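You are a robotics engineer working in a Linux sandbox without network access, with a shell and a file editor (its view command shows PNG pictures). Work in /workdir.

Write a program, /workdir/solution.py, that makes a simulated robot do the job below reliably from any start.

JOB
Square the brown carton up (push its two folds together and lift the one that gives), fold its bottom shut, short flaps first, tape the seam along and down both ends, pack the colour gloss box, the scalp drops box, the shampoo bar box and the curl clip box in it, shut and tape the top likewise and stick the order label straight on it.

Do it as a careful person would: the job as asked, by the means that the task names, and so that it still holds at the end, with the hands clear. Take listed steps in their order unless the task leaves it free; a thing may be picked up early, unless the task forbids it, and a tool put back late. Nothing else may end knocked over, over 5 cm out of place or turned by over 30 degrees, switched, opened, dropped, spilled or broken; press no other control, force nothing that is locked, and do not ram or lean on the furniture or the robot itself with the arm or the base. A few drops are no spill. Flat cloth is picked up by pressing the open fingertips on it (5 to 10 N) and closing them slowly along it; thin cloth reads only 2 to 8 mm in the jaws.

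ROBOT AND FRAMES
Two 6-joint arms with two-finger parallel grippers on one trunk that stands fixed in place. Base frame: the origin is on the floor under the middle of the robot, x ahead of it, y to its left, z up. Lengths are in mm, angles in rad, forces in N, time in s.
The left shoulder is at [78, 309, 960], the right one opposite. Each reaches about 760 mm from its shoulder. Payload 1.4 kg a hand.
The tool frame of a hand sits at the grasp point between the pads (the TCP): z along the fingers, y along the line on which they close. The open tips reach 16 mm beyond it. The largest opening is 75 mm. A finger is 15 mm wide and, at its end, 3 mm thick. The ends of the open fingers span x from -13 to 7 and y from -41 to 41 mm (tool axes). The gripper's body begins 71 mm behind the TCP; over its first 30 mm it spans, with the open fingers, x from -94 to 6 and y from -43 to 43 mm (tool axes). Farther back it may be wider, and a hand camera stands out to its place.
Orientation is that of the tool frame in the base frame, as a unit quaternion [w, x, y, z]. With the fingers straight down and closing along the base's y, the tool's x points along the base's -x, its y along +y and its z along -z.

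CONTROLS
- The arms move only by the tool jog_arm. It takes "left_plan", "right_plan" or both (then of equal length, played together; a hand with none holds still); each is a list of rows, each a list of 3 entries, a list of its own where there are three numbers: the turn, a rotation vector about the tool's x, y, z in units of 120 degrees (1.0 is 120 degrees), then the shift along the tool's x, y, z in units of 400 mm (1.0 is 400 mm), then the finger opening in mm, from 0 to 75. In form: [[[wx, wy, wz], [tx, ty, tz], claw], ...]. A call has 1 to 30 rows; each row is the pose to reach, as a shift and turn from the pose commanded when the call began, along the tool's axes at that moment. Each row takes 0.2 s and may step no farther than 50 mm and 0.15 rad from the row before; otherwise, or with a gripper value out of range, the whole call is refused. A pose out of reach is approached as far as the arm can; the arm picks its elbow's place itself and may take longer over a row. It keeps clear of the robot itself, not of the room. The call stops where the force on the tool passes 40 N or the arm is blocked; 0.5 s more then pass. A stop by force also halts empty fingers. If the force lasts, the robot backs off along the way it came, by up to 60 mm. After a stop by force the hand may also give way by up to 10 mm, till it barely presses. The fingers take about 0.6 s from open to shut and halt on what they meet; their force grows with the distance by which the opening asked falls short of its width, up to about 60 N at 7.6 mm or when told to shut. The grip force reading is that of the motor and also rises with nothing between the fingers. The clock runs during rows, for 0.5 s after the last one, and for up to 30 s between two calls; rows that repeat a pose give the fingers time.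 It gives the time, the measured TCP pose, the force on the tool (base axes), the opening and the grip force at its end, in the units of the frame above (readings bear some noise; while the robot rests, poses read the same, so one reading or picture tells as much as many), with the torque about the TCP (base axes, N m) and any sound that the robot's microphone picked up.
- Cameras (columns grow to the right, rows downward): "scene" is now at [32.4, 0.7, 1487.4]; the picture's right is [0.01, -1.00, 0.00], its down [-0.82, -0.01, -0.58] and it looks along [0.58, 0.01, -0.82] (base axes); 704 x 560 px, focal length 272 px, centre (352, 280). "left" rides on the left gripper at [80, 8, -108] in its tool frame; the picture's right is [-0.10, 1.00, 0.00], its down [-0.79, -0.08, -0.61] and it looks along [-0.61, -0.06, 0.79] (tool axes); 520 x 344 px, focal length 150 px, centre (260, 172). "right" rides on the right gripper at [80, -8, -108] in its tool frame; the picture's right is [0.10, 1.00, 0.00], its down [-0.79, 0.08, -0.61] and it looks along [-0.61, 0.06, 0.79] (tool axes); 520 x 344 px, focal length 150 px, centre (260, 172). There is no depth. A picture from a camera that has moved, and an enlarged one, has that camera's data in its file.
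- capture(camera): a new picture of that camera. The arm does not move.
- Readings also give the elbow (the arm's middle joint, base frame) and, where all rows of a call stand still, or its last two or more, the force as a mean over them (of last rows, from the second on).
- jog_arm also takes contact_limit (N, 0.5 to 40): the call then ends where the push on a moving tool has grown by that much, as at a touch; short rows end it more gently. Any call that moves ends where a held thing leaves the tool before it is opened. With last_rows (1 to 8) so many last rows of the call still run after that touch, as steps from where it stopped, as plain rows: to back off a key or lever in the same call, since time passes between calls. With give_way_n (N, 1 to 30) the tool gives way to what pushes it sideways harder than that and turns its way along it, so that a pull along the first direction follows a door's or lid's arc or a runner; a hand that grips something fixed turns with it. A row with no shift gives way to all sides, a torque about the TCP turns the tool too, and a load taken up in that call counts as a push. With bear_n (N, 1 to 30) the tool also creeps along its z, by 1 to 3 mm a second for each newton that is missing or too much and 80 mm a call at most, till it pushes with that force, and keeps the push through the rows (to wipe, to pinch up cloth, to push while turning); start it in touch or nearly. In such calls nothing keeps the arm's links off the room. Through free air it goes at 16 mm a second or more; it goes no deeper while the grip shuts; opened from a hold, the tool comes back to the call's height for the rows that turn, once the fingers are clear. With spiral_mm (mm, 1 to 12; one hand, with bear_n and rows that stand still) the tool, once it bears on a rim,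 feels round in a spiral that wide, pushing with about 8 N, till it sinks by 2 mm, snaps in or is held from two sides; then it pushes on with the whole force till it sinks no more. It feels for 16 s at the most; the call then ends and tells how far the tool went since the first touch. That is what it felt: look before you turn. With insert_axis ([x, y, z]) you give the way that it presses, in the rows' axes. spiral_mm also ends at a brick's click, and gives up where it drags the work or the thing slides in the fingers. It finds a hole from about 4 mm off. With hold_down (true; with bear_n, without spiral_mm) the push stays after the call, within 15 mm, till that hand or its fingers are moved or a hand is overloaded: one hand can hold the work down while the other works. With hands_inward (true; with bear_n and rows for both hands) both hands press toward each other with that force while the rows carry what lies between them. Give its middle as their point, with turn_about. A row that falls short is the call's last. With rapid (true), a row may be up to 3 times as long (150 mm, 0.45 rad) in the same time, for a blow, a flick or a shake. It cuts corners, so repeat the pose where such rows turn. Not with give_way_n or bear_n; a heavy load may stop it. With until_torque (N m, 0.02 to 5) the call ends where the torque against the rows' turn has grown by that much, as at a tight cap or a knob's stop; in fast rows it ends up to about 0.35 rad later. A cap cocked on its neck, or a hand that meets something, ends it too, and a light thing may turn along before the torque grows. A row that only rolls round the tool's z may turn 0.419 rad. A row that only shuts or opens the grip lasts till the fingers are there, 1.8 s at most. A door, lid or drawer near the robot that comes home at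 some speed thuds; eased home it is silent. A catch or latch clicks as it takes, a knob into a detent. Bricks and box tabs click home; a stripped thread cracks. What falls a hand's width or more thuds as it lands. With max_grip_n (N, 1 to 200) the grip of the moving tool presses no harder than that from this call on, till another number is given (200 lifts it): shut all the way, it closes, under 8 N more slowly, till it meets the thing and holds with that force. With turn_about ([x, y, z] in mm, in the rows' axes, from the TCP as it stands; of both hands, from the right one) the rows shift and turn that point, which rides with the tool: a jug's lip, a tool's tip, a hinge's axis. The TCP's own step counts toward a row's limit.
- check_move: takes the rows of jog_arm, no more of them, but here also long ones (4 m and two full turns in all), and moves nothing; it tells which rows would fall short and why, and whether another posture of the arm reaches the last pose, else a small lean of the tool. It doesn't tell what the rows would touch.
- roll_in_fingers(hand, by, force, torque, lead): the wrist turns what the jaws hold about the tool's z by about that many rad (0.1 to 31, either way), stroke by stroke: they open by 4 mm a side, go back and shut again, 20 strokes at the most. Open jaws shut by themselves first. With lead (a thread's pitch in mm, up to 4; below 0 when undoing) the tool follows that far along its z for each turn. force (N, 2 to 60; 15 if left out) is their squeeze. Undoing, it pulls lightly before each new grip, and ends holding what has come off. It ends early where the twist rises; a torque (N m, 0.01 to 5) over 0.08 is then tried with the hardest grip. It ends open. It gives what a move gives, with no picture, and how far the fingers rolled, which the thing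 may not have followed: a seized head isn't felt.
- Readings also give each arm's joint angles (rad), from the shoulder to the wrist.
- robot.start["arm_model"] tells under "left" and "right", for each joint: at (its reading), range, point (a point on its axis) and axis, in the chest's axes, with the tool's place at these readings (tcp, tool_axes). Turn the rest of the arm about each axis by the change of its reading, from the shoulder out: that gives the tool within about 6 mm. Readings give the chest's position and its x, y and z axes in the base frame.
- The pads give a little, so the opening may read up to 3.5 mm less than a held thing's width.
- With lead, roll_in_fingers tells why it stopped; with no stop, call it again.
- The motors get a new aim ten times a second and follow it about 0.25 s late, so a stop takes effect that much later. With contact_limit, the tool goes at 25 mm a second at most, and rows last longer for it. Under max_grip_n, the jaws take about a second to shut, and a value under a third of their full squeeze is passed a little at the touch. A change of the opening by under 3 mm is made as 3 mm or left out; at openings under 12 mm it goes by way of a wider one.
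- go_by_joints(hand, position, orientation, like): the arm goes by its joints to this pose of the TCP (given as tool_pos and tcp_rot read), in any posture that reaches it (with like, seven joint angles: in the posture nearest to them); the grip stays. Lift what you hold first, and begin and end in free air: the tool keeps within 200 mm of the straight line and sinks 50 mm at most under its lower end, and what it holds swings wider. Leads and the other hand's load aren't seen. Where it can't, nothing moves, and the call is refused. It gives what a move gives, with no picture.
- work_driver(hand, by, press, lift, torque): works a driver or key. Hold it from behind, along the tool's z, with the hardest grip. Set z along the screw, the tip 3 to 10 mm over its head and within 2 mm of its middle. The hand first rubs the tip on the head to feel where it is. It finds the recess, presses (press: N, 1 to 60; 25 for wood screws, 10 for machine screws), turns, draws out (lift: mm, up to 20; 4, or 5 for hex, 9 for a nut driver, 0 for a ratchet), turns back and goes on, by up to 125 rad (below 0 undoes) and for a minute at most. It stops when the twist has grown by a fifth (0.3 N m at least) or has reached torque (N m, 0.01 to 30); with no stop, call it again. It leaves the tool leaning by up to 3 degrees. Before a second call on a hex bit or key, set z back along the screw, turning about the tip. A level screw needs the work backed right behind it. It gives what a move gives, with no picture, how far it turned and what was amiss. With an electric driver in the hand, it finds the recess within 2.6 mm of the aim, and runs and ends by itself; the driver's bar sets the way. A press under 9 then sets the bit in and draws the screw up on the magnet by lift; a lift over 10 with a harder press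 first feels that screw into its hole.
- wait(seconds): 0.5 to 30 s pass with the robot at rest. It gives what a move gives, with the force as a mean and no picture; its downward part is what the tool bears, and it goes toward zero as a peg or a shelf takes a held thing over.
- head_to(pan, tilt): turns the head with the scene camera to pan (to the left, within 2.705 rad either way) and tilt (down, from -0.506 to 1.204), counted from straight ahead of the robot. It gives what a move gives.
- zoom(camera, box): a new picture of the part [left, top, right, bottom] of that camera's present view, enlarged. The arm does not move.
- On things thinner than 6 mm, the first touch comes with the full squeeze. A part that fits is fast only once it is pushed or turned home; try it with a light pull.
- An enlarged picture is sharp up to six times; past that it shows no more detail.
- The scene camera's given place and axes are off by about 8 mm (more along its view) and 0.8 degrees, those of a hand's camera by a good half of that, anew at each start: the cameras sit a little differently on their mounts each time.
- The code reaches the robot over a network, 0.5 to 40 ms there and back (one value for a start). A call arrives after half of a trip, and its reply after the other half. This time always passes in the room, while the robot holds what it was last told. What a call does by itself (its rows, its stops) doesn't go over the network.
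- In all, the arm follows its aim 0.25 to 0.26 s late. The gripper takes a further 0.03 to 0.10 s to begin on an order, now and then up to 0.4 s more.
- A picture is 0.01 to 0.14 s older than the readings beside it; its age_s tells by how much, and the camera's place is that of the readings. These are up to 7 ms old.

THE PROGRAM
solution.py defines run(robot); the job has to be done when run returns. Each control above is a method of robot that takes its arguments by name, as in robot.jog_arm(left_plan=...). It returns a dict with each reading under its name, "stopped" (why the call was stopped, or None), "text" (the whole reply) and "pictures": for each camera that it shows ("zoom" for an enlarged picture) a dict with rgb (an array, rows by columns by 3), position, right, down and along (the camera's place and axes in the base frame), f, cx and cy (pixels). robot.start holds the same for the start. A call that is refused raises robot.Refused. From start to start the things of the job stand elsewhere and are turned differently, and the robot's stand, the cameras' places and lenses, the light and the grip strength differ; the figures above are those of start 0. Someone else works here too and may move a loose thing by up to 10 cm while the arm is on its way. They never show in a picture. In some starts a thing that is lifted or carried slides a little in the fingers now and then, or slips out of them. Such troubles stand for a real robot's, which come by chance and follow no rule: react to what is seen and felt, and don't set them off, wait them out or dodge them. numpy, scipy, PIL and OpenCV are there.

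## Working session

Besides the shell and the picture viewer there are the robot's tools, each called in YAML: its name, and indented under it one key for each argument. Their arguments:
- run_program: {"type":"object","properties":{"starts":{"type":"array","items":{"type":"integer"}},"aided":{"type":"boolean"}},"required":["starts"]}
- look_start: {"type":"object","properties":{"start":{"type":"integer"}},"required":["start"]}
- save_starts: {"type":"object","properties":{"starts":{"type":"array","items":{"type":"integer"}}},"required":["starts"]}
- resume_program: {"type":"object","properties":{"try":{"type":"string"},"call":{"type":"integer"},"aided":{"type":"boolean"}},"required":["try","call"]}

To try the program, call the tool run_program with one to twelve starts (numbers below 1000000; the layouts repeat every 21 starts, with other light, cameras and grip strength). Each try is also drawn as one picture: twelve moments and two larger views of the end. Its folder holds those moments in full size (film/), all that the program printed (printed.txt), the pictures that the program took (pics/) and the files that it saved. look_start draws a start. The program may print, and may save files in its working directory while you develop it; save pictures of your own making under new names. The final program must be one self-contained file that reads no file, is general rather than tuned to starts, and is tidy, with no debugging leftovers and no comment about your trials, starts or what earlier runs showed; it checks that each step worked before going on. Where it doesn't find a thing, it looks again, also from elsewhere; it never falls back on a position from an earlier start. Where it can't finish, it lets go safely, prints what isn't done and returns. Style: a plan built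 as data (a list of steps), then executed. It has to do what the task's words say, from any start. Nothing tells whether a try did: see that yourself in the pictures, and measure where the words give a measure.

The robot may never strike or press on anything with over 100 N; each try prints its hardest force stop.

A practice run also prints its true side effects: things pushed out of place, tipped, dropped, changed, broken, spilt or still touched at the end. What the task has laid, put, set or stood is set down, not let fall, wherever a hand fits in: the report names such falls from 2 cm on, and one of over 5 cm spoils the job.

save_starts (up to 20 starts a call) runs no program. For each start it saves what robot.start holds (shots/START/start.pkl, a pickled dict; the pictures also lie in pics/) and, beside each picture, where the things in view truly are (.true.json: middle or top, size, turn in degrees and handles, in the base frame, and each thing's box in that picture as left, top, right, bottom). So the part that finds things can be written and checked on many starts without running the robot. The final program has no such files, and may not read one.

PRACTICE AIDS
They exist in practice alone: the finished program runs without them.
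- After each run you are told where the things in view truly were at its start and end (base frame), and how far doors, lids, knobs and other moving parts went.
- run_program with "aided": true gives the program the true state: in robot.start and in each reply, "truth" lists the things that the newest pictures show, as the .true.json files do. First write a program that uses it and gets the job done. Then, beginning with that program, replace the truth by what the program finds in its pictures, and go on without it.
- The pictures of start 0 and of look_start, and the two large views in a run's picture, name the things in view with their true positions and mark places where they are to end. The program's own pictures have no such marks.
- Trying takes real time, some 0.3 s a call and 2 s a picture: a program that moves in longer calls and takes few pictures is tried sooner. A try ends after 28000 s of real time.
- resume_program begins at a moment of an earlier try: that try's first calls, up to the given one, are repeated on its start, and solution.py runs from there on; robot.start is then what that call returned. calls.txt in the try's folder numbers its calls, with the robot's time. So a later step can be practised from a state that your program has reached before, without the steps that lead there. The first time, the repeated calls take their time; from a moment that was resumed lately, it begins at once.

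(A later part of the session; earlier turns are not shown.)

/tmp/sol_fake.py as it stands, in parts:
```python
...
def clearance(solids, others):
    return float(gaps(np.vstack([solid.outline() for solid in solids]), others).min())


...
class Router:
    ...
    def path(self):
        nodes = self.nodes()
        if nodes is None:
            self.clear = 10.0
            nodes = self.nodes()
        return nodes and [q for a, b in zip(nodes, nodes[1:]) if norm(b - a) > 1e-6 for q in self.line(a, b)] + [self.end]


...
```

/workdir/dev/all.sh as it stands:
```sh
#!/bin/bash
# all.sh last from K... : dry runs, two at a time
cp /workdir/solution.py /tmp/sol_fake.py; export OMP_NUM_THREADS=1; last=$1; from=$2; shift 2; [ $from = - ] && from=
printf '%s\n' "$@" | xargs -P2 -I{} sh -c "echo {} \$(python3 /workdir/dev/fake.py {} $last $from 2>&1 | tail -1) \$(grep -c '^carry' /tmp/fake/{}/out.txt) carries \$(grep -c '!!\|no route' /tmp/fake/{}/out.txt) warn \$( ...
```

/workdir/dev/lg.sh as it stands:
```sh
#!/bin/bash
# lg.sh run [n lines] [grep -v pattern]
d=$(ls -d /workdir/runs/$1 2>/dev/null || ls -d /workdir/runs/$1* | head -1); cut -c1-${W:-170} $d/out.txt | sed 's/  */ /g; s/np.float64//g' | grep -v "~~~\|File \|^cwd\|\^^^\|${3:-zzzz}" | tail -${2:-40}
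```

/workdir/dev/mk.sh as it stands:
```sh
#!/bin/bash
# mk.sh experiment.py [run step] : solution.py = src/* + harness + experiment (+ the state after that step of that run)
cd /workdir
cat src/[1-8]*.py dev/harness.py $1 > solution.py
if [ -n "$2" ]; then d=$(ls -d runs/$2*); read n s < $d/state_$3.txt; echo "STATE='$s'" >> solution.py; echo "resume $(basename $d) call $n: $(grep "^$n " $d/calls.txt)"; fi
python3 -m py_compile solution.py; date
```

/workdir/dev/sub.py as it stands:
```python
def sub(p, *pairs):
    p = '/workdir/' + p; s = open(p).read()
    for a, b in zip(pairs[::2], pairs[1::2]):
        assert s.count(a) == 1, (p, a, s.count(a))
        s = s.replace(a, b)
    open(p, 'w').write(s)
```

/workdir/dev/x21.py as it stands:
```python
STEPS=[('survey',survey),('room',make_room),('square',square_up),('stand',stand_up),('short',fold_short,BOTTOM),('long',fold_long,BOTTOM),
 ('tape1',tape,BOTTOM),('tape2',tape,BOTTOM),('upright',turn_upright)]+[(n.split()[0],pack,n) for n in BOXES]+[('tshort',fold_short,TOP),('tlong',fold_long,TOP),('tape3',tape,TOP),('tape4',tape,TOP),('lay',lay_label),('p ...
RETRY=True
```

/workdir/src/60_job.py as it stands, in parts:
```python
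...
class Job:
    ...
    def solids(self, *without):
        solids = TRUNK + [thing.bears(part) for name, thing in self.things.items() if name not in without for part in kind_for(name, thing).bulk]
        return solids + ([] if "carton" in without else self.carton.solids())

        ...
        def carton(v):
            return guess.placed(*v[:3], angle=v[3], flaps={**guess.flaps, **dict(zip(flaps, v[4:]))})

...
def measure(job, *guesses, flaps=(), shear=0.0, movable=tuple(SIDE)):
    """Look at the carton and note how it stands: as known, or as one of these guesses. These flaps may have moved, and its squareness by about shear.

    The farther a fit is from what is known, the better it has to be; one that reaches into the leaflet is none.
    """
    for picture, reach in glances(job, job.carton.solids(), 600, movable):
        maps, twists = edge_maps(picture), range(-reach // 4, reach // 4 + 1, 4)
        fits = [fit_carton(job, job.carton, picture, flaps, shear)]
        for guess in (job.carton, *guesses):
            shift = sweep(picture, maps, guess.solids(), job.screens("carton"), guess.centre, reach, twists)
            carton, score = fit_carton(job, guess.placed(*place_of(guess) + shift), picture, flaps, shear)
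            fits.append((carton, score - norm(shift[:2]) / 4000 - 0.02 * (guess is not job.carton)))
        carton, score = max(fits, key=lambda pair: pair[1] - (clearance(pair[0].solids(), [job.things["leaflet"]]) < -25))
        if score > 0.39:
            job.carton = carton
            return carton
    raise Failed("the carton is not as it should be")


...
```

```bash
cd /workdir; cat src/62_survey.py; cat src/64_carry.py
```

```text
# ---------------------------------------------------------------- the first look round

# Joint angles that show the table from many sides and tell each joint's error from the others', well above what lies there.
POSTURES = {
    "left": [(-0.17, 1.2, 0.63, 1.24, 0.41, 0.94), (0.65, 0.6, 0.86, 1.3, 1.88, 1.24), (1.05, 0.82, 0.94, 1.23, 2.56, 1.65),
             (0.08, 0.31, 2.66, -1.27, 0.78, 1.67), (0.52, -0.03, 2.76, -1.2, 1.46, 1.48), (-0.1, 0.48, 2.34, -1.15, 0.32, -1.11),
             (0.19, 0.12, 2.8, -1.2, 0.72, -1.73), (1.13, 0.95, 1.13, 1.23, 2.78, -0.91), (1.05, 0.77, 1.2, 1.23, 2.18, -0.58),
             (0.29, 0.54, 1.44, 1.2, 1.06, -1.67)],
    "right": [(-0.62, 0.75, 1.43, 1.29, 0.66, 0.88), (-0.55, 0.41, 2.07, 1.02, 0.35, 1.37), (0.73, 0.9, 0.85, 1.14, 2.18, 0.29),
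              (0.76, 0.84, 0.61, 0.91, 2.85, 1.85), (-0.04, 0.09, 2.51, -1.25, 0.61, 1.37), (0.81, -0.22, 2.81, -1.15, 2.08, 0.88),
              (0.24, -0.02, 2.81, -1.29, 2.4, -0.73), (1.11, 0.28, 2.61, -0.99, 2.8, -1.69), (0.72, 0.55, 1.76, 1.19, 2.91, -1.71),
              (0.11, 0.36, 1.23, 1.32, 1.51, -1.21)]}
IN_FRONT = ((250, 850), (-500, 450))
UNSEEN = TRUNK + [standing(800, 0, 0, 0, (1150, 2000, 835)), standing(800, -250, 0, 0, (440, 700, 1030))]


def look_round(job):
    """Take pictures from the head and from both hands, and learn the robot's own errors from them."""
    body, eyes = job.body, job.eyes

    def shot(picture):
        arm = body.arms.get(picture.camera)
        return picture, arm and arm.reading, landmarks(picture)

    body.travel(UNSEEN, **PARKED)
    eyes.turn_head(-0.15, 0.95)
    shots = [shot(eyes.look("scene", vec(*spot), 620)) for spot in ((720, -230, 860), (560, 100, 770), (500, -420, 760))]
    for hand, postures in POSTURES.items():
        for q in postures:
            body.travel(UNSEEN, **{hand: Way(*body.arms[hand].pose(q))})
            shots.append(shot(eyes.look(hand)))
        body.travel(UNSEEN, **{hand: PARKED[hand]})
    return calibrate(eyes, shots)


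def set_level(job, pictures):
    """The pictures do not tell how high the robot stands, but the height at which the things on the table then show does."""
    rises = []
    for kind in (FLAT_KIND, *(KINDS[name] for name in BOXES)):
        for place in kind.guesses(IN_FRONT, pictures[0])[:1]:
            place, score = fit(kind.parts, np.r_[place, 0], (8, 8, 5, 8), pictures, [], kind.tint, (30, 10, 4))
            rises += [place[3]] * (score > kind.sure)
    if len(rises) < 2:
        raise Failed("the things of the job are not to be seen")
    log('rises', np.array(rises))
    drop = np.median(rises) * EZ
    job.eyes.correct({**job.eyes.mounts, "scene": (job.eyes.mounts["scene"][0] - drop @ job.eyes.whole["scene"].R, job.eyes.mounts["scene"][1])},
                     {hand: (arm.zero, arm.shift - drop) for hand, arm in job.body.arms.items()})
    return [replace(picture, p=picture.p - drop) for picture in pictures]


def survey(job):
    pictures = look_round(job)
    pictures = set_level(job, [job.eyes.look("scene")] + pictures)

    def seek(name, kind, area):
        place = kind.seek(area, pictures, [])
        if place is None:
            raise Failed(f"the {name} is not to be seen")
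        return place

    def note(name, area):
        job.things[name] = KINDS[name].at(*seek(name, KINDS[name], area))

    note("table", ((500, 850), (-420, 50)))
    (near, far), (right, left) = job.top()
    note("leaflet", ((near + 300, far - 70), (right + 200, left - 200)))
    for name in (LABEL, GUN, *BOXES):
        note(name, job.top())
    job.carton = job.carton.placed(*seek("carton", FLAT_KIND, job.top(40)))
    job.things["label feeder"] = KINDS["label feeder"].at(*job.things[LABEL].at(26, 0, 0)[:2], job.things[LABEL].yaw)
# ---------------------------------------------------------------- taking, carrying and dragging

PACKING_REACH = 515.0


@dataclass(eq=False)
class Hold:
    """The tool's place and axes in a thing's own axes, the thing's width there, and by how much the jaws open wider."""
    p: np.ndarray
    R: np.ndarray
    width: float
    spare: float

    def on(self, thing, share=1.0):
        return Way(thing.at(*self.p), thing.axes @ self.R, min(self.width + share * self.spare, OPEN), ZERO, ZERO)


def on_handle(lean, side, back=0):
    return Hold(HANDLE - back * EX, frame(sin(lean) * EX - cos(lean) * EZ, y=side * EY), 22, 44)


def on_box(size, shift, lean, side):
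    R = frame(rot(EX, lean) @ -EZ, y=side * EX)
    return Hold(vec(0, shift * size[1], size[2] / 2 - 15) - TIP * R[:, 2], R, size[0], 24)


def holds_of(name, size):
    """The ways to take a thing from above, each with its cost."""
    if name == GUN:
        holds = [(abs(lean) / 400 + back / 100, on_handle(lean, side, back)) for lean, side, back in product(range(-20, 41, 10), (1, -1), (0, 15, 30))]
        spheres = hand_spheres("right", 66)
        return [(cost, hold) for cost, hold in holds if gaps(np.column_stack([hold.p + spheres[:, :3] @ hold.R.T, spheres[:, 3]]), KINDS[GUN].bulk[1:]).min() > 12]
    return [(abs(shift) / 3 + abs(lean) / 600, on_box(size, shift, lean, side))
            for shift, lean, side in product((0, -0.15, 0.15, -0.3, 0.3), (0, -10, 10, -20, 20, -32, 32, -45, 45, -56, 56), (1, -1))]


def load_of(name, seat):
    if name == GUN:
        return Load(GUN_WEIGHT, seat.at(*GUN_MASS_CENTRE), np.array([(*seat.at(*sphere[:3]), sphere[3]) for sphere in GUN_SPHERES]))
    if name == LABEL:
        return Load(0.0, seat.centre, np.array([(*seat.at(x, y, -sag), 18) for x, sag in ((0, 10), (42, 28)) for y in (-22, 22)]))
    return Load(0.6, seat.centre, np.array([(*seat.at(0, f * seat.size[1], 0), 0.62 * seat.size[0]) for f in (-0.35, 0, 0.35)]))


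def way_down(job, thing):
    """The shifts from its place through which a thing comes down to it; into the carton, well off the flap at the nearer end."""
    carton = job.carton
    if not carton.holds(thing):
        return [55 * EZ, 6 * EZ]
    rim = carton.centre[2] + HEIGHT / 2 - thing.corners()[:, 2].min()
    inward = 14 * np.sign(carton.along @ (carton.centre - thing.centre)) * carton.along
    return [inward + (rim + above) * EZ for above in (FLAP + 14, FLAP / 2, -12)] + [6 * EZ]


def hold_eases(job, name, thing, hand, hold, share):
    """How easily a hand takes or leaves a thing at this place, with the jaws so far open."""
    way, solids = hold.on(thing, share), job.solids(name)
    yield from job.body.eases(hand, [(way.moved(shift), solids) for shift in (ZERO, *way_down(job, thing)[:-1])], job.carton.holds(thing))
    yield gaps(job.body.arms[hand].spheres_at(way)[:6], job.solids(name, "table")).min() / 4 + 0.6


def best_carry(job, name, thing, goals, hands=tuple(SIDE), enough=np.inf):
    """The hand, the hold and the goal, of these (cost, goal) pairs, with which the thing is most easily carried; and the ease."""
    picks = [(cost, hand, hold, least(hold_eases(job, name, thing, hand, hold, 1))) for hand in hands for cost, hold in holds_of(name, thing.size)]

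    def checks(option):
        hand, hold, goal, ease = option
        yield ease
        yield from hold_eases(job, name, goal, hand, hold, 0.25)

    options = [(cost + more, (hand, hold, goal, ease)) for cost, hand, hold, ease in picks if ease > 0 for more, goal in goals]
    option, ease = best_of(options, checks, enough)
    return option and option[:3], ease


def either_way(box, cost=0.0):
    return [(cost, replace(box, axes=box.axes @ rot(EZ, turn))) for turn in (0, 180)]


def take(job, name, hand, hold):
    body, arm, known = job.body, job.body.arms[hand], job.things[name]
    job.travel(exact=1, **{hand: hold.on(known).moved(55 * EZ)})
    thing = seen_from(job, hand, name, known)
    if thing is None:
        raise Failed(f"the {name} is no longer where it was")
    body.move(**{hand: hold.on(thing).moved(26 * EZ)}, step=15, exact=1)
    body.move(**{hand: hold.on(thing)}, step=10, exact=2, tag='down')
    if arm.miss()[0] > 8:
        raise Failed(f"the fingers do not get round the {name}")
    body.move(**{hand: Way(grip=0.0)}, hold=9, max_grip_n=200 if name == GUN else 14, tag='shut')
    if abs(arm.width - hold.width + 1) > 4:
        raise Failed(f"the {name} is not in the fingers")
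    job.held = Held(name, hand, hold, thing, arm.tool.local(thing))
    arm.load = load_of(name, job.held.seat)
    del job.things[name]
    body.move(**{hand: arm.goal.moved(55 * EZ)}, step=12, hold=1, tag='lift')
    check_held(job)


def check_held(job):
    if job.slipped():
        raise Failed(f"the {job.held.name} has slipped out")


def note_fall(job):
    """What has slipped out lies about under the hand."""
    held, arm = job.held, job.body.arms[job.held.hand]
    job.things[held.name] = kind_for(held.name, held.seat).at(*place_of(arm.tool.bears(held.seat)))
    job.held, arm.load = None, Load()


def reseat(job):
    """See how the thing now sits in the fingers, unless the gripper hides most of it: it may have slid or turned between them."""
    check_held(job)
    held, arm = job.held, job.body.arms[job.held.hand]
    if held.seat.centre[0] < -40:
        return
    kind = kind_for(held.name, held.seat)
    picture = job.eyes.look(held.hand)

    def seat(v):
        return Solid(v[:3], turned(v[3:]), ZERO).bears(held.seat)

    v, score = fit(lambda v: [arm.tool.bears(seat(v)).bears(part) for part in kind.shown], np.zeros(6), (5, 1, 5, 0.01, 0.07, 0.01),
                   [picture], [], kind.tint, (16, 7, 3))
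    log('   reseat', v[:3], np.degrees(v[3:]), round(score, 2)); seat_truth(job, seat(v))
    if score > 0.6:
        held.seat = seat(v)
        arm.load = load_of(held.name, held.seat)


def put(job, goal):
    body, held, shifts = job.body, job.held, way_down(job, goal)
    hand, arm = held.hand, job.body.arms[held.hand]
    job.travel(exact=1, **{hand: held.at(goal).moved(shifts[0])})
    reseat(job)
    way = held.at(goal)
    for shift in shifts:
        body.move(**{hand: way.moved(shift)}, step=10, exact=2, tag='lower')
        check_held(job)
        if arm.miss()[0] > (25 if held.name == GUN else 14):
            raise Failed(f"the {held.name} does not get down to its place")
    arm.load = Load()
    body.move(**{hand: way.moved(ZERO, -(5 if held.name == GUN else 1.5) * EZ)}, step=3, hold=2, tag='set')
    free = replace(way, grip=min(arm.width + (40 if held.name == GUN else 12), OPEN))
    body.move(**{hand: free}, hold=2, max_grip_n=200)
    job.held, job.things[held.name] = None, goal
    body.move(**{hand: free.moved(25 * EZ)}, step=8, exact=1, tag='free')
    body.move(**{hand: [free.moved(shift) for shift in shifts[-2::-1]]}, step=15)


def put_back(job):
    """Set the held thing down where it was taken from, or as near there as there is room."""
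    held, solids, others = job.held, job.solids(), job.solids("table")

    def checks(goal):
        parts = [goal.bears(part) for part in kind_for(held.name, goal).bulk]
        yield min(job.on_table(parts) - job.on_table([held.origin]), job.on_table(parts), 0) / 10 + 1
        yield clearance(parts, others) / 5
        yield from (4 * ease for ease in job.body.eases(held.hand, [(held.at(goal).moved(shift), solids) for shift in way_down(job, goal)], True))

    goals = [(norm(shift) / 400, held.origin.moved(shift)) for shift in grid((-150, 151, 30), (-150, 151, 30), (0, 1, 1))]
    put(job, best_of(goals, checks)[0])


def carry(job, name, hand, hold, goal):
    log('carry', name, hand, hold.p, hold.R[:, 2].round(2).tolist(), place_of(job.things[name]), '->', place_of(goal))
    take(job, name, hand, hold)
    put(job, goal)


def plan_drag(job, name, courses):
    among = job.solids(), job.solids(name)
    return job.aim(lambda h, R: [(touching(courses[h][k], -EZ, R), among[k]) for k in (0, -1)], dict.fromkeys(courses, downward(48)))


def drag(job, name, courses, force):
    """Drag a thing over the table with a fingertip of one or both hands pressed on it, through each hand's points."""
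    body, R = job.body, feasible(plan_drag(job, name, courses), f"drag the {name}")

    def at(k, push):
        return {h: touching(points[k], -EZ, R[h], push) for h, points in courses.items()}

    job.travel(**at(0, -35))
    body.move(**at(0, -8), exact=2)
    body.move(**at(0, force), hold=1, tag='press')
    body.move(**{h: [touching(b, -EZ, R[h], force).moved(ZERO, force * (0.3 * unit(b - a + 1e-6) - EZ)) for a, b in zip(points, points[1:])]
                 for h, points in courses.items()}, step=6, hold=1, tag='slid')
    body.move(**at(-1, 0))
    body.move(**at(-1, -40))


def drag_box(job, name, point, shift):
    points = [point, point + shift]
    hand = max(SIDE, key=lambda h: plan_drag(job, name, {h: points})[1] - max(norm(p - shoulder_of(h)) for p in points) / 300)
    drag(job, name, {hand: points}, 8)


def draw_near(job, name, goals):
    """Drag a box to where a hand can carry it on to one of these goals, or at least toward the robot."""
    box, others = job.things[name], job.solids(name, "table")

    def checks(shift):
        yield job.on_table([box.moved(shift)]) / 15
        yield clearance([box.moved(f * shift) for f in (0.3, 0.6, 1)], others) / 8
        yield max(best_carry(job, name, box.moved(shift), goals, enough=0.6)[1], -shift[0] / 500)

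    shifts = [far * heading(way) for far in (60, 100, 140) for way in range(100, 261, 20)]
    shift = feasible(best_of([(norm(shift) / 600, shift) for shift in shifts], checks, 0.6), f"get at the {name}")
    log('draw near', name, box.centre, shift)
    drag_box(job, name, box.at(0, 0, box.size[2] / 2) - box.size[0] / 5 * unit(shift), shift)
    job.things[name] = box.moved(shift)


def handy_places(job, name, lane):
    """Free places for a box left of this line, each with its cost: the least where the left hand can take it aslant to pack it."""
    (near, _), (_, left) = job.top()
    size, others, goals = job.things[name].size, job.solids(name, "table"), []
    for x, y, turn in grid((near + 40, 640, 25), (lane + 20, min(left - 20, lane + 400), 25), (-20, 21, 20)):
        out = vec(x, y, 0) - level(shoulder_of("left"))
        spot = standing(x, y, TABLE, azimuth(out) - 90 + turn, size)
        if job.on_table([spot]) > 10 and spot.corners()[:, 1].min() > lane and (room := clearance([spot], others)) > 26:
            cost = max(abs(norm(out) - 420) - 70, 0) / 300 + abs(turn) / 200 + min(room, 80) / 600 + (left - y) / 1500
            goals += either_way(spot, cost + 1 - least(hold_eases(job, name, spot, "left", on_box(size, 0.15, 45, -1), 1)))
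    return goals


def plan_aside(job, name):
    return best_carry(job, name, job.things[name], handy_places(job, name, job.lane), enough=0.9)


def set_aside(job, name):
    """One move of a box toward a place left of the carton's work: a carry there, a carry to where the left hand can take it on, or a drag."""
    how, ease = plan_aside(job, name)
    if ease < 0.25:
        halfway = [(cost, goal) for cost, goal in handy_places(job, name, job.lane - 250) if cost < 1.2 and goal.centre[1] < job.lane + 40]
        how, ease = best_carry(job, name, job.things[name], halfway, enough=0.9)
    if ease < 0.25:
        draw_near(job, name, halfway)
    else:
        carry(job, name, *how)
    find(job, name)


def make_room(job):
    """Choose where the carton is to be worked on and where to be packed, and set the boxes that lie in its way aside."""
    fixed, near = job.solids("carton", "table", *BOXES), job.top()[0, 0]
    wanted = vec(420, -150) + max(near - 335, 0) * vec(1, 0.8)

    def checks(xy):
        yield (gaps(np.array([(*xy, z, 0) for z in (760, 820, 900)]), fixed).min() - 140) / 30

    spots = grid((near + 85, wanted[0] + 1, 5), (-250, -50, 10))
    job.work_spot = feasible(best_of([(norm(xy - wanted) / 300, xy) for xy in spots], checks), "stand the carton on the table")
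    ahead = max(near + 65, 380) - shoulder_of("left")[0]
    job.packing_spot = shoulder_of("left")[:2] + vec(ahead, -np.sqrt(PACKING_REACH**2 - ahead**2))
    job.lane = max(job.work_spot[1] + 190, job.packing_spot[1] + 165, job.carton.creases()[0][1] + 100)
    log('spots', job.work_spot, job.packing_spot, 'lane', job.lane)
    for name in BOXES:
        find(job, name)
    for _ in range(12):
        strays = [name for name in BOXES if job.things[name].corners()[:, 1].min() < job.lane - 12]
        if not strays:
            return
        set_aside(job, max(strays, key=lambda name: plan_aside(job, name)[1] - job.things[name].centre[0] / 5000))
    raise Failed("the boxes do not get out of the way")
```

```bash
cd /workdir; python3 - <<'E'
import sys; sys.path.insert(0,'dev')
from sub import sub
sub('src/60_job.py',
'''        carton, score = max(fits, key=lambda pair: pair[1] - (clearance(pair[0].solids(), [job.things["leaflet"]]) < -25))
        if score > 0.39:
''',
'''        carton, score = max(fits, key=lambda pair: pair[1] * (clearance(pair[0].solids(), [job.things["leaflet"]]) > -25))
        if score > 0.39 and clearance(carton.solids(), [job.things["leaflet"]]) > -25:
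''')
sub('src/60_job.py',
'''        carton, score = max(fits, key=lambda pair: pair[1] * (clearance(pair[0].solids(), [job.things["leaflet"]]) > -25))
        if score > 0.39 and clearance(carton.solids(), [job.things["leaflet"]]) > -25:
            job.carton = carton
            return carton
''',
'''        fits = [(carton, score) for carton, score in fits if score > 0.39 and clearance(carton.solids(), [job.things["leaflet"]]) > -25]
        if fits:
            job.carton = max(fits, key=lambda pair: pair[1])[0]
            return job.carton
''')
E
dev/mk.sh dev/x21.py 090_start35 stand; dev/mk.sh dev/x21.py; (dev/all.sh - - 0 1 2 3 4 5 6 7 8 9 10 11 12 13 14 15 16 17 18 19 > /tmp/all.txt 2>&1 &) ; sleep 2; W=170 dev/lg.sh 090_start33 70 "confirm"
```

```text
resume 090_start35 call 292: 292 581.6 s zoom
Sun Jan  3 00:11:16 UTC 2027
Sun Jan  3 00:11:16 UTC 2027
 press #143 t=276.4 r tip=[ 438.3 -336.5 750.8] e=[ 0.9 -0.6 1.7] re=[-0.1 -0.3 -0.1] w=0.0
 slid #144 t=279.6 l tip=[ 443.1 -110.5 752.4] e=[-2.3 -0.7 2.4] re=[ 0.2 0.6 -0.2] w=0.0
 slid #144 t=279.6 r tip=[ 389.4 -333.4 752.1] e=[10.8 -1.4 3. ] re=[-0.2 -2.2 0.2] w=0.0
 !! reach left 0.04
 seen #150 [ 416.9 -224.1 746.1] psi=73.3 ang=2.0 s=[0.53, 0.53] moved=[ 6.7 -3.2] -1.7
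 TRUE #150 [ 416.6 -223.5 746.5] psi=73.5 ang=2.0 up=[0. 0.1] n=10
 ?? #156 l e=[-5.6 11.3 -8.6] p=[ 297.6 -100.5 758.6] q=[1.15, 0.74, 1.94, -0.16, 1.81, -0.67] dq=[-0.1 -0.2 -0.9 -1.6 -0.3 -0.3] cmd=[-0.2 0.8 1.5 0.8 0.5 0.3] a
 table #157 t=309.4 l tip=[ 315.6 -134.5 750.3] e=[ 5. -14.9 10. ] re=[-1.8 -0.7 -0.3] w=0.0
 press #170 t=324.8 l tip=[ 328.2 -123.5 755. ] e=[2.3 0.2 1.7] re=[ 0.2 -0.4 -0.1] w=0.0
 touch #174 t=331.9 r tip=[ 367.9 -403.4 740.8] e=[ 1.6 -9.5 6.8] re=[-0.8 -0.7 -1. ] w=0.0
 lift #175 t=336.7 r tip=[ 378.7 -397.6 786.4] e=[ 9.2 -13.3 -3.7] re=[-3.2 -2.6 0.4] w=0.0
 unseen [0.24, 0.23, 0.23]
 TRUE #176 [ 417.9 -216.1 792.9] psi=76.9 ang=2.0 up=[-21. 4.9] n=10
 over #178 t=347.6 r tip=[ 431.3 -182. 814.7] e=[ 1.3 -1.4 -0.3] re=[-0.2 0.1 -0.4] w=0.0
 !! reach left 0.04
 seen #187 [ 757.6 -154.4 790.7] psi=-0.8 ang=39.0 s=[0.17, 0.3, 0.19, 0.27, 0.2, 0.19, 0.23, 0.23, 0.23, 0.49, 0.4, 0.35, 0.64, 0.62, 0.38, 0.4] moved=[319.9 0.3] -
 TRUE #187 [501. -23.3 829.2] psi=79.1 ang=39.0 up=[-10.1 29.6] n=2
 no route left [(38, 175), (11, -13)] 10 1 [-1.12, 0.24, 1.49, 1.41, 1.57, -0.07] [0.27, 1.45, 0.38, 1.51, 0.89, -2.84]
 no route left [(38, 175), (11, -13)] 10 1 [-1.12, 0.24, 1.49, 1.41, 1.57, -0.07] [0.27, 1.45, 0.38, 1.51, 0.89, -2.84]
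 no route left [(38, 175), (11, -13)] 10 1 [-1.12, 0.24, 1.49, 1.41, 1.57, -0.07] [0.27, 1.45, 0.38, 1.51, 0.89, -2.84]
 no route left [(38, 175), (11, -13)] 10 1 [-1.12, 0.24, 1.49, 1.41, 1.57, -0.07] [0.27, 1.45, 0.38, 1.51, 0.89, -2.84]
 no route left [(38, 175), (11, -13)] 10 1 [-1.12, 0.24, 1.49, 1.41, 1.57, -0.07] [0.27, 1.45, 0.38, 1.51, 0.89, -2.84]
 no route left [(38, 175), (11, -13)] 10 1 [-1.12, 0.24, 1.49, 1.41, 1.57, -0.07] [0.27, 1.45, 0.38, 1.51, 0.89, -2.84]
 no route left [(1, 174), (11, -13)] 10 1 [-1.12, 0.23, 1.5, 1.42, 1.57, -0.07] [0.27, 1.45, 0.38, 1.51, 0.89, -2.84]
 no route left [(1, 174), (11, -13)] 10 1 [-1.12, 0.23, 1.5, 1.42, 1.57, -0.07] [0.27, 1.45, 0.38, 1.51, 0.89, -2.84]
 no route left [(1, 174), (11, -13)] 10 1 [-1.12, 0.23, 1.5, 1.42, 1.57, -0.07] [0.27, 1.45, 0.38, 1.51, 0.89, -2.84]
 no route left [(1, 174), (11, -13)] 10 1 [-1.12, 0.23, 1.5, 1.42, 1.57, -0.07] [0.27, 1.45, 0.38, 1.51, 0.89, -2.84]
 no route left [(1, 174), (11, -13)] 10 1 [-1.12, 0.23, 1.5, 1.42, 1.57, -0.07] [0.27, 1.45, 0.38, 1.51, 0.89, -2.84]
 no route left [(1, 174), (11, -13)] 10 1 [-1.12, 0.23, 1.5, 1.42, 1.57, -0.07] [0.27, 1.45, 0.38, 1.51, 0.89, -2.84]
 no route left [(1, 174), (11, -13)] 10 1 [-1.12, 0.23, 1.5, 1.42, 1.57, -0.07] [0.27, 1.45, 0.38, 1.51, 0.89, -2.84]
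 no route left [(1, 174), (11, -13)] 10 1 [-1.12, 0.23, 1.5, 1.42, 1.57, -0.07] [0.27, 1.45, 0.38, 1.51, 0.89, -2.84]
 no route left [(1, 174), (11, -13)] 10 1 [-1.12, 0.23, 1.5, 1.42, 1.57, -0.07] [0.27, 1.45, 0.38, 1.51, 0.89, -2.84]
 no route left [(1, 174), (11, -13)] 10 1 [-1.12, 0.23, 1.5, 1.42, 1.57, -0.07] [0.27, 1.45, 0.38, 1.51, 0.89, -2.84]
 no route left [(1, 174), (11, -13)] 10 1 [-1.12, 0.23, 1.5, 1.42, 1.57, -0.07] [0.27, 1.45, 0.38, 1.51, 0.89, -2.84]
 no route left [(1, 174), (11, -13)] 10 1 [-1.12, 0.23, 1.5, 1.42, 1.57, -0.07] [0.27, 1.45, 0.38, 1.51, 0.89, -2.84]
MISHAP square no free way for the arm # 191
 !! reach left 0.04
 !! reach left 0.04
 !! reach left 0.04
 seen #201 [ 853.4 -155.7 744. ] psi=-0.1 ang=0.4 s=[0.54, 0.52, 0.68, 0.51, 0.52, 0.35, 0.37, 0.31] moved=[95.8 -1.3] 0.8
 TRUE #201 [ 853.4 -155.7 744. ] psi=-0.1 ang=0.4 up=[0. 0.] n=1
 seen #202 [ 854.3 -159.1 744. ] psi=-1.3 ang=0.4 s=[0.68, 0.63] moved=[ 0.9 -3.3] -1.2
 TRUE #202 [ 854.3 -159.1 744. ] psi=-1.3 ang=0.4 up=[0. 0.] n=1
lay [ 854.3 -159.1 -1.3] -> [ 834.3 -109.1 85. ] -1.22
 seen #203 [ 853.2 -155.7 744. ] psi=-0.1 ang=0.4 s=[0.69, 0.65] moved=[-1.1 3.4] 1.2
 TRUE #203 [ 853.2 -155.7 744. ] psi=-0.1 ang=0.4 up=[0. 0.] n=1
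MISHAP square no way to square the carton # 203
 !! reach left 0.04
 !! reach left 0.04
 !! reach left 0.04
 seen #213 [ 854.9 -159.2 748.1] psi=-1.4 ang=-3.5 s=[0.74, 0.6, 0.61, 0.52, 0.51, 0.28, 0.28, 0.3] moved=[ 1.7 -3.5] -1.3
 TRUE #213 [ 854.9 -159.2 748.1] psi=-1.4 ang=-3.5 up=[0. 0.] n=1
 seen #214 [ 854.4 -156.2 748.1] psi=-0.3 ang=-3.5 s=[0.69, 0.63] moved=[-0.5 2.9] 1.1
 TRUE #214 [ 854.4 -156.2 748.1] psi=-0.3 ang=-3.5 up=[0. 0.] n=1
lay [ 854.4 -156.2 -0.3] -> [ 974.4 -156.2 90. ] -1.79
 seen #215 [ 855.2 -159.1 748.1] psi=-1.3 ang=-3.5 s=[0.69, 0.64] moved=[ 0.8 -2.8] -1.0
 TRUE #215 [ 855.2 -159.1 748.1] psi=-1.3 ang=-3.5 up=[0. 0.] n=1
MISHAP square no way to square the carton # 215
 !! reach left 0.04
 !! reach left 0.04
 seen #225 [ 855.8 -156.9 750.1] psi=-0.5 ang=-5.0 s=[0.73, 0.63, 0.62, 0.5, 0.51, 0.0, 0.29, 0.28] moved=[0.6 2.2] 0.8
 TRUE #225 [ 855.8 -156.9 750.1] psi=-0.5 ang=-5.0 up=[0. 0.] n=1
 seen #226 [ 855. -159.1 750.1] psi=-1.3 ang=-5.0 s=[0.68, 0.0] moved=[-0.8 -2.2] -0.7
 TRUE #226 [ 855. -159.1 750.1] psi=-1.3 ang=-5.0 up=[0. 0.] n=1
lay [ 855. -159.1 -1.3] -> [ 975. -159.1 90. ] -1.73
 seen #227 [ 854. -156. 750.1] psi=-0.2 ang=-5.0 s=[0.7, 0.64] moved=[-1. 3.] 1.1
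 TRUE #227 [ 854. -156. 750.1] psi=-0.2 ang=-5.0 up=[0. 0.] n=1
MISHAP square no way to square the carton # 227
 !! reach left 0.04
 !! reach left 0.04
```

```bash
cd /workdir; grep -n "" runs/090_start33/out.txt | sed -n '/== room/,/over #178/p' | cut -c1-230; cat dev/last.sh; ls runs/090_start33/pics | tail -50 | head -30
```

```text
31:== room done #133 t=242.8 cpu=3.5
32:  seen #134 [ 440.2 -220.8  746.1] psi=89.8 ang=2.0  s=[0.56, 0.56, 0.56, 0.56, 0.22, 0.2, 0.15, 0.3] moved=[-0.5  0.1] 0.1
33:  TRUE  #134 [ 440.  -220.   746.5] psi=90.0 ang=2.0  up=[0.1 0.1] n=3
34:  seen #135 [ 440.2 -220.8  746.1] psi=89.8 ang=2.0  s=[0.56, 0.56] moved=[0. 0.] 0.0
35:  TRUE  #135 [ 440.  -220.   746.5] psi=90.0 ang=2.0  up=[0.1 0.1] n=3
36:lay [ 440.2 -220.8   89.8] -> [ 410.2 -220.8   75. ] 0.67
37:aim 1.0 [('l', 1.0, [0.16, -0.13, -0.98], [0.86, 0.5, 0.07]), ('r', 1.0, [0.0, 0.0, -1.0], [-1.0, 0.0, 0.0])]
38:  ??  #142 l e=[-0.4  2.3 -6. ] p=[ 443.2 -101.5  767.7] q=[0.88, 1.17, 0.9, 0.87, 1.61, -1.74] dq=[ 0.  -0.4 -0.5  0.5 -0.3  0.1] cmd=[-0.1 -2.7  2.4 -2.3  0.8 -0.6] apart=105 trunk=98
39:  press #143 t=276.4 l tip=[ 445.4 -104.   748.3] e=[-0.7  2.  -1.8] re=[-0.2  0.3  0.2] w=0.0
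40:  press #143 t=276.4 r tip=[ 438.3 -336.5  750.8] e=[ 0.9 -0.6  1.7] re=[-0.1 -0.3 -0.1] w=0.0
41:  slid #144 t=279.6 l tip=[ 443.1 -110.5  752.4] e=[-2.3 -0.7  2.4] re=[ 0.2  0.6 -0.2] w=0.0
42:  slid #144 t=279.6 r tip=[ 389.4 -333.4  752.1] e=[10.8 -1.4  3. ] re=[-0.2 -2.2  0.2] w=0.0
43:  !! reach  left 0.04
44:  seen #150 [ 416.9 -224.1  746.1] psi=73.3 ang=2.0  s=[0.53, 0.53] moved=[ 6.7 -3.2] -1.7
45:  TRUE  #150 [ 416.6 -223.5  746.5] psi=73.5 ang=2.0  up=[0.  0.1] n=10
46:  ??  #156 l e=[-5.6 11.3 -8.6] p=[ 297.6 -100.5  758.6] q=[1.15, 0.74, 1.94, -0.16, 1.81, -0.67] dq=[-0.1 -0.2 -0.9 -1.6 -0.3 -0.3] cmd=[-0.2  0.8  1.5  0.8  0.5  0.3] apart=178 trunk=26
47:  table #157 t=309.4 l tip=[ 315.6 -134.5  750.3] e=[  5.  -14.9  10. ] re=[-1.8 -0.7 -0.3] w=0.0
48:  press #170 t=324.8 l tip=[ 328.2 -123.5  755. ] e=[2.3 0.2 1.7] re=[ 0.2 -0.4 -0.1] w=0.0
49:  touch #174 t=331.9 r tip=[ 367.9 -403.4  740.8] e=[ 1.6 -9.5  6.8] re=[-0.8 -0.7 -1. ] w=0.0
50:  lift #175 t=336.7 r tip=[ 378.7 -397.6  786.4] e=[  9.2 -13.3  -3.7] re=[-3.2 -2.6  0.4] w=0.0
51:  unseen [0.24, 0.23, 0.23]
52:  TRUE  #176 [ 417.9 -216.1  792.9] psi=76.9 ang=2.0  up=[-21.    4.9] n=10
53:  over #178 t=347.6 r tip=[ 431.3 -182.   814.7] e=[ 1.3 -1.4 -0.3] re=[-0.2  0.1 -0.4] w=0.0
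#!/bin/bash
# usage: last.sh ncols scale [first count] ; montage of zooms of last run
d=$(ls -d /workdir/runs/*/ | tail -1); [ -n "$RUN" ] && d=/workdir/runs/$RUN/
python3 - "$d" "$@" <<'PY'
import sys,glob,os
from PIL import Image, ImageDraw
d=sys.argv[1]; n=int(sys.argv[2]); s=float(sys.argv[3])
fs=sorted(glob.glob(d+'pics/*zoom.png'))
if len(sys.argv)>4:
    a=int(sys.argv[4]); fs=fs[a:]
    if len(sys.argv)>5: fs=fs[:int(sys.argv[5])]
w=int(704*s); h=max(int(w*Image.open(f).height/Image.open(f).width) for f in fs)
W=Image.new('RGB',(w*n,h*((len(fs)+n-1)//n)))
for j,f in enumerate(fs):
    im=Image.open(f).convert("RGB"); im=im.rotate(180) if im.width==520 and os.environ.get("FLIP") else im; im=im.resize((w,int(im.height*w/im.width)),Image.LANCZOS); ImageDraw.Draw(im).text((3,3),f.split('/')[-1][:-9],fill=(0,255,255))
    W.paste(im,(w*(j%n),h*(j//n)))
W.save('/workdir/v/a.png'); print(d,len(fs))
PY
114_right.json
114_right.png
118_right.json
118_right.png
122_scene.json
122_scene.png
123_zoom.json
123_zoom.png
125_zoom.json
125_zoom.png
126_zoom.json
126_zoom.png
127_zoom.json
127_zoom.png
135_zoom.json
135_zoom.png
148_left.json
148_left.png
160_zoom.json
160_zoom.png
161_zoom.json
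161_zoom.png
162_zoom.json
162_zoom.png
180_zoom.json
180_zoom.png
209_zoom.json
209_zoom.png
216_zoom.json
216_zoom.png
```

```bash
cd /workdir; sed -n '150,160p' runs/090_start33/calls.txt | cut -c1-250; for d in runs/089_start* runs/090_start*; do echo $d $(grep -A3 '^  lift #' $d/out.txt | grep -A2 'lift #[0-9]* t=[0-9.]* r' | grep 'seen' | head -3 | sed 's/.*ang=\([0-9.-]*\).*s=\(\[.*\]\) moved.*/\1 \2/' | tr '\n' ' ') '|' $(grep '  table #' $d/out.txt | sed 's/.*tip=\(\[[^]]*\]\) e=\(\[[^]]*\]\).*/\1\2/' | tr '\n' ' '); done | cut -c1-260
```

```text
150 291.5 s zoom
151 299.4 s jog_arm
152 302.4 s jog_arm
153 303.1 s go_by_joints
154 303.8 s go_by_joints
155 305.3 s jog_arm
156 306.6 s jog_arm
157 309.4 s jog_arm
158 310.5 s jog_arm
159 311.7 s jog_arm
160 312.8 s jog_arm
runs/089_start21 |
runs/089_start22 2.7 [0.52, 0.45, 0.51] 2.3 [0.54, 0.47, 0.53] | [302.4 -24.3 745.7][ 0.4 -3.2 5.4] [320.2 -16.2 745.4][ 3.7 -5.5 5.2]
runs/089_start23 unseen [0.25, 0.24, 0.26] unseen [0.35, 0.35, 0.26] | [307.2 -69.8 744. ][-1.3 -0.1 3.9] [306.4 -49.8 744.7][-0.6 0.1 4.7]
runs/089_start24 unseen [0.19, 0.2, 0.19] 5.4 [0.44, 0.44, 0.44] unseen [0.3, 0.3, 0.27] | [ 357.7 -163.1 748.1][ 0.3 -1.8 8. ] [386. -98.4 747.7][-4.1 3.3 7.8] [403.6 -72.7 747.3][-0.7 1.1 7.3]
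runs/089_start25 2.1 [0.39, 0.24, 0.46] 21.7 [0.45, 0.45, 0.25] | [ 310.6 -150.7 744.7][1.6 0.6 4.7] [ 321.9 -127.4 745.2][0.4 0.8 5.2]
runs/089_start26 unseen [0.33, 0.33, 0.27] | [ 377.6 -166.1 747.4][-0.3 0.5 7.4]
runs/089_start27 unseen [0.35, 0.35, 0.22] | [ 360. -161.8 744.1][-2.3 2.7 4.2]
runs/089_start28 |
runs/089_start29 unseen [0.38, 0.38, 0.25] | [364.4 -66.1 746.1][-0.7 -3.7 6. ]
runs/089_start30 20.2 [0.42, 0.4, 0.26] | [ 394.4 -130.9 746.5][ 0.7 -2.5 6.4]
runs/089_start31 unseen [0.34, 0.34, 0.27] | [ 342.1 -244.4 744.4][1.3 0.7 4.4]
runs/089_start32 |
runs/090_start33 unseen [0.24, 0.23, 0.23] | [ 315.6 -134.5 750.3][ 5. -14.9 10. ]
runs/090_start34 19.8 [0.42, 0.42, 0.25] | [ 312.2 -164.5 742.7][-2.2 2.2 2.9]
runs/090_start35 unseen [0.35, 0.33, 0.27] | [ 410. -134.5 745.1][-2.6 1.3 5.2] [ 420.2 -116.3 745.2][-0.4 -0.5 5.2]
runs/090_start36 22.0 [0.51, 0.52, 0.23] | [ 371.7 -132.6 744.8][-1.3 1.8 4.9]
runs/090_start37 21.1 [0.4, 0.4, 0.18] | [ 339.7 -175.9 742.4][-1.3 3.3 2.6]
runs/090_start38 23.5 [0.56, 0.56, 0.26] | [315.9 7.8 744.6][-0.7 3.3 4.6]
runs/090_start39 22.9 [0.39, 0.39, 0.23] | [ 352.1 -112. 746.8][0.3 0. 6.8]
runs/090_start40 22.5 [0.51, 0.51, 0.29] | [ 309.2 -192.8 745.2][0.7 3.6 5.3]
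runs/090_start41 21.9 [0.44, 0.45, 0.2] | [382. -97.5 743.4][-2.8 1.6 3.5] [ 375. -111.1 744.1][-0.9 0.5 4.2]
runs/090_start42 |
runs/090_start43 19.9 [0.47, 0.47, 0.47] | [296.8 -18.7 745.2][-2.9 4. 5.1]
runs/090_start44 21.8 [0.41, 0.41, 0.41] | [313.9 -67.2 744.8][-0. 0.9 4.9]
```

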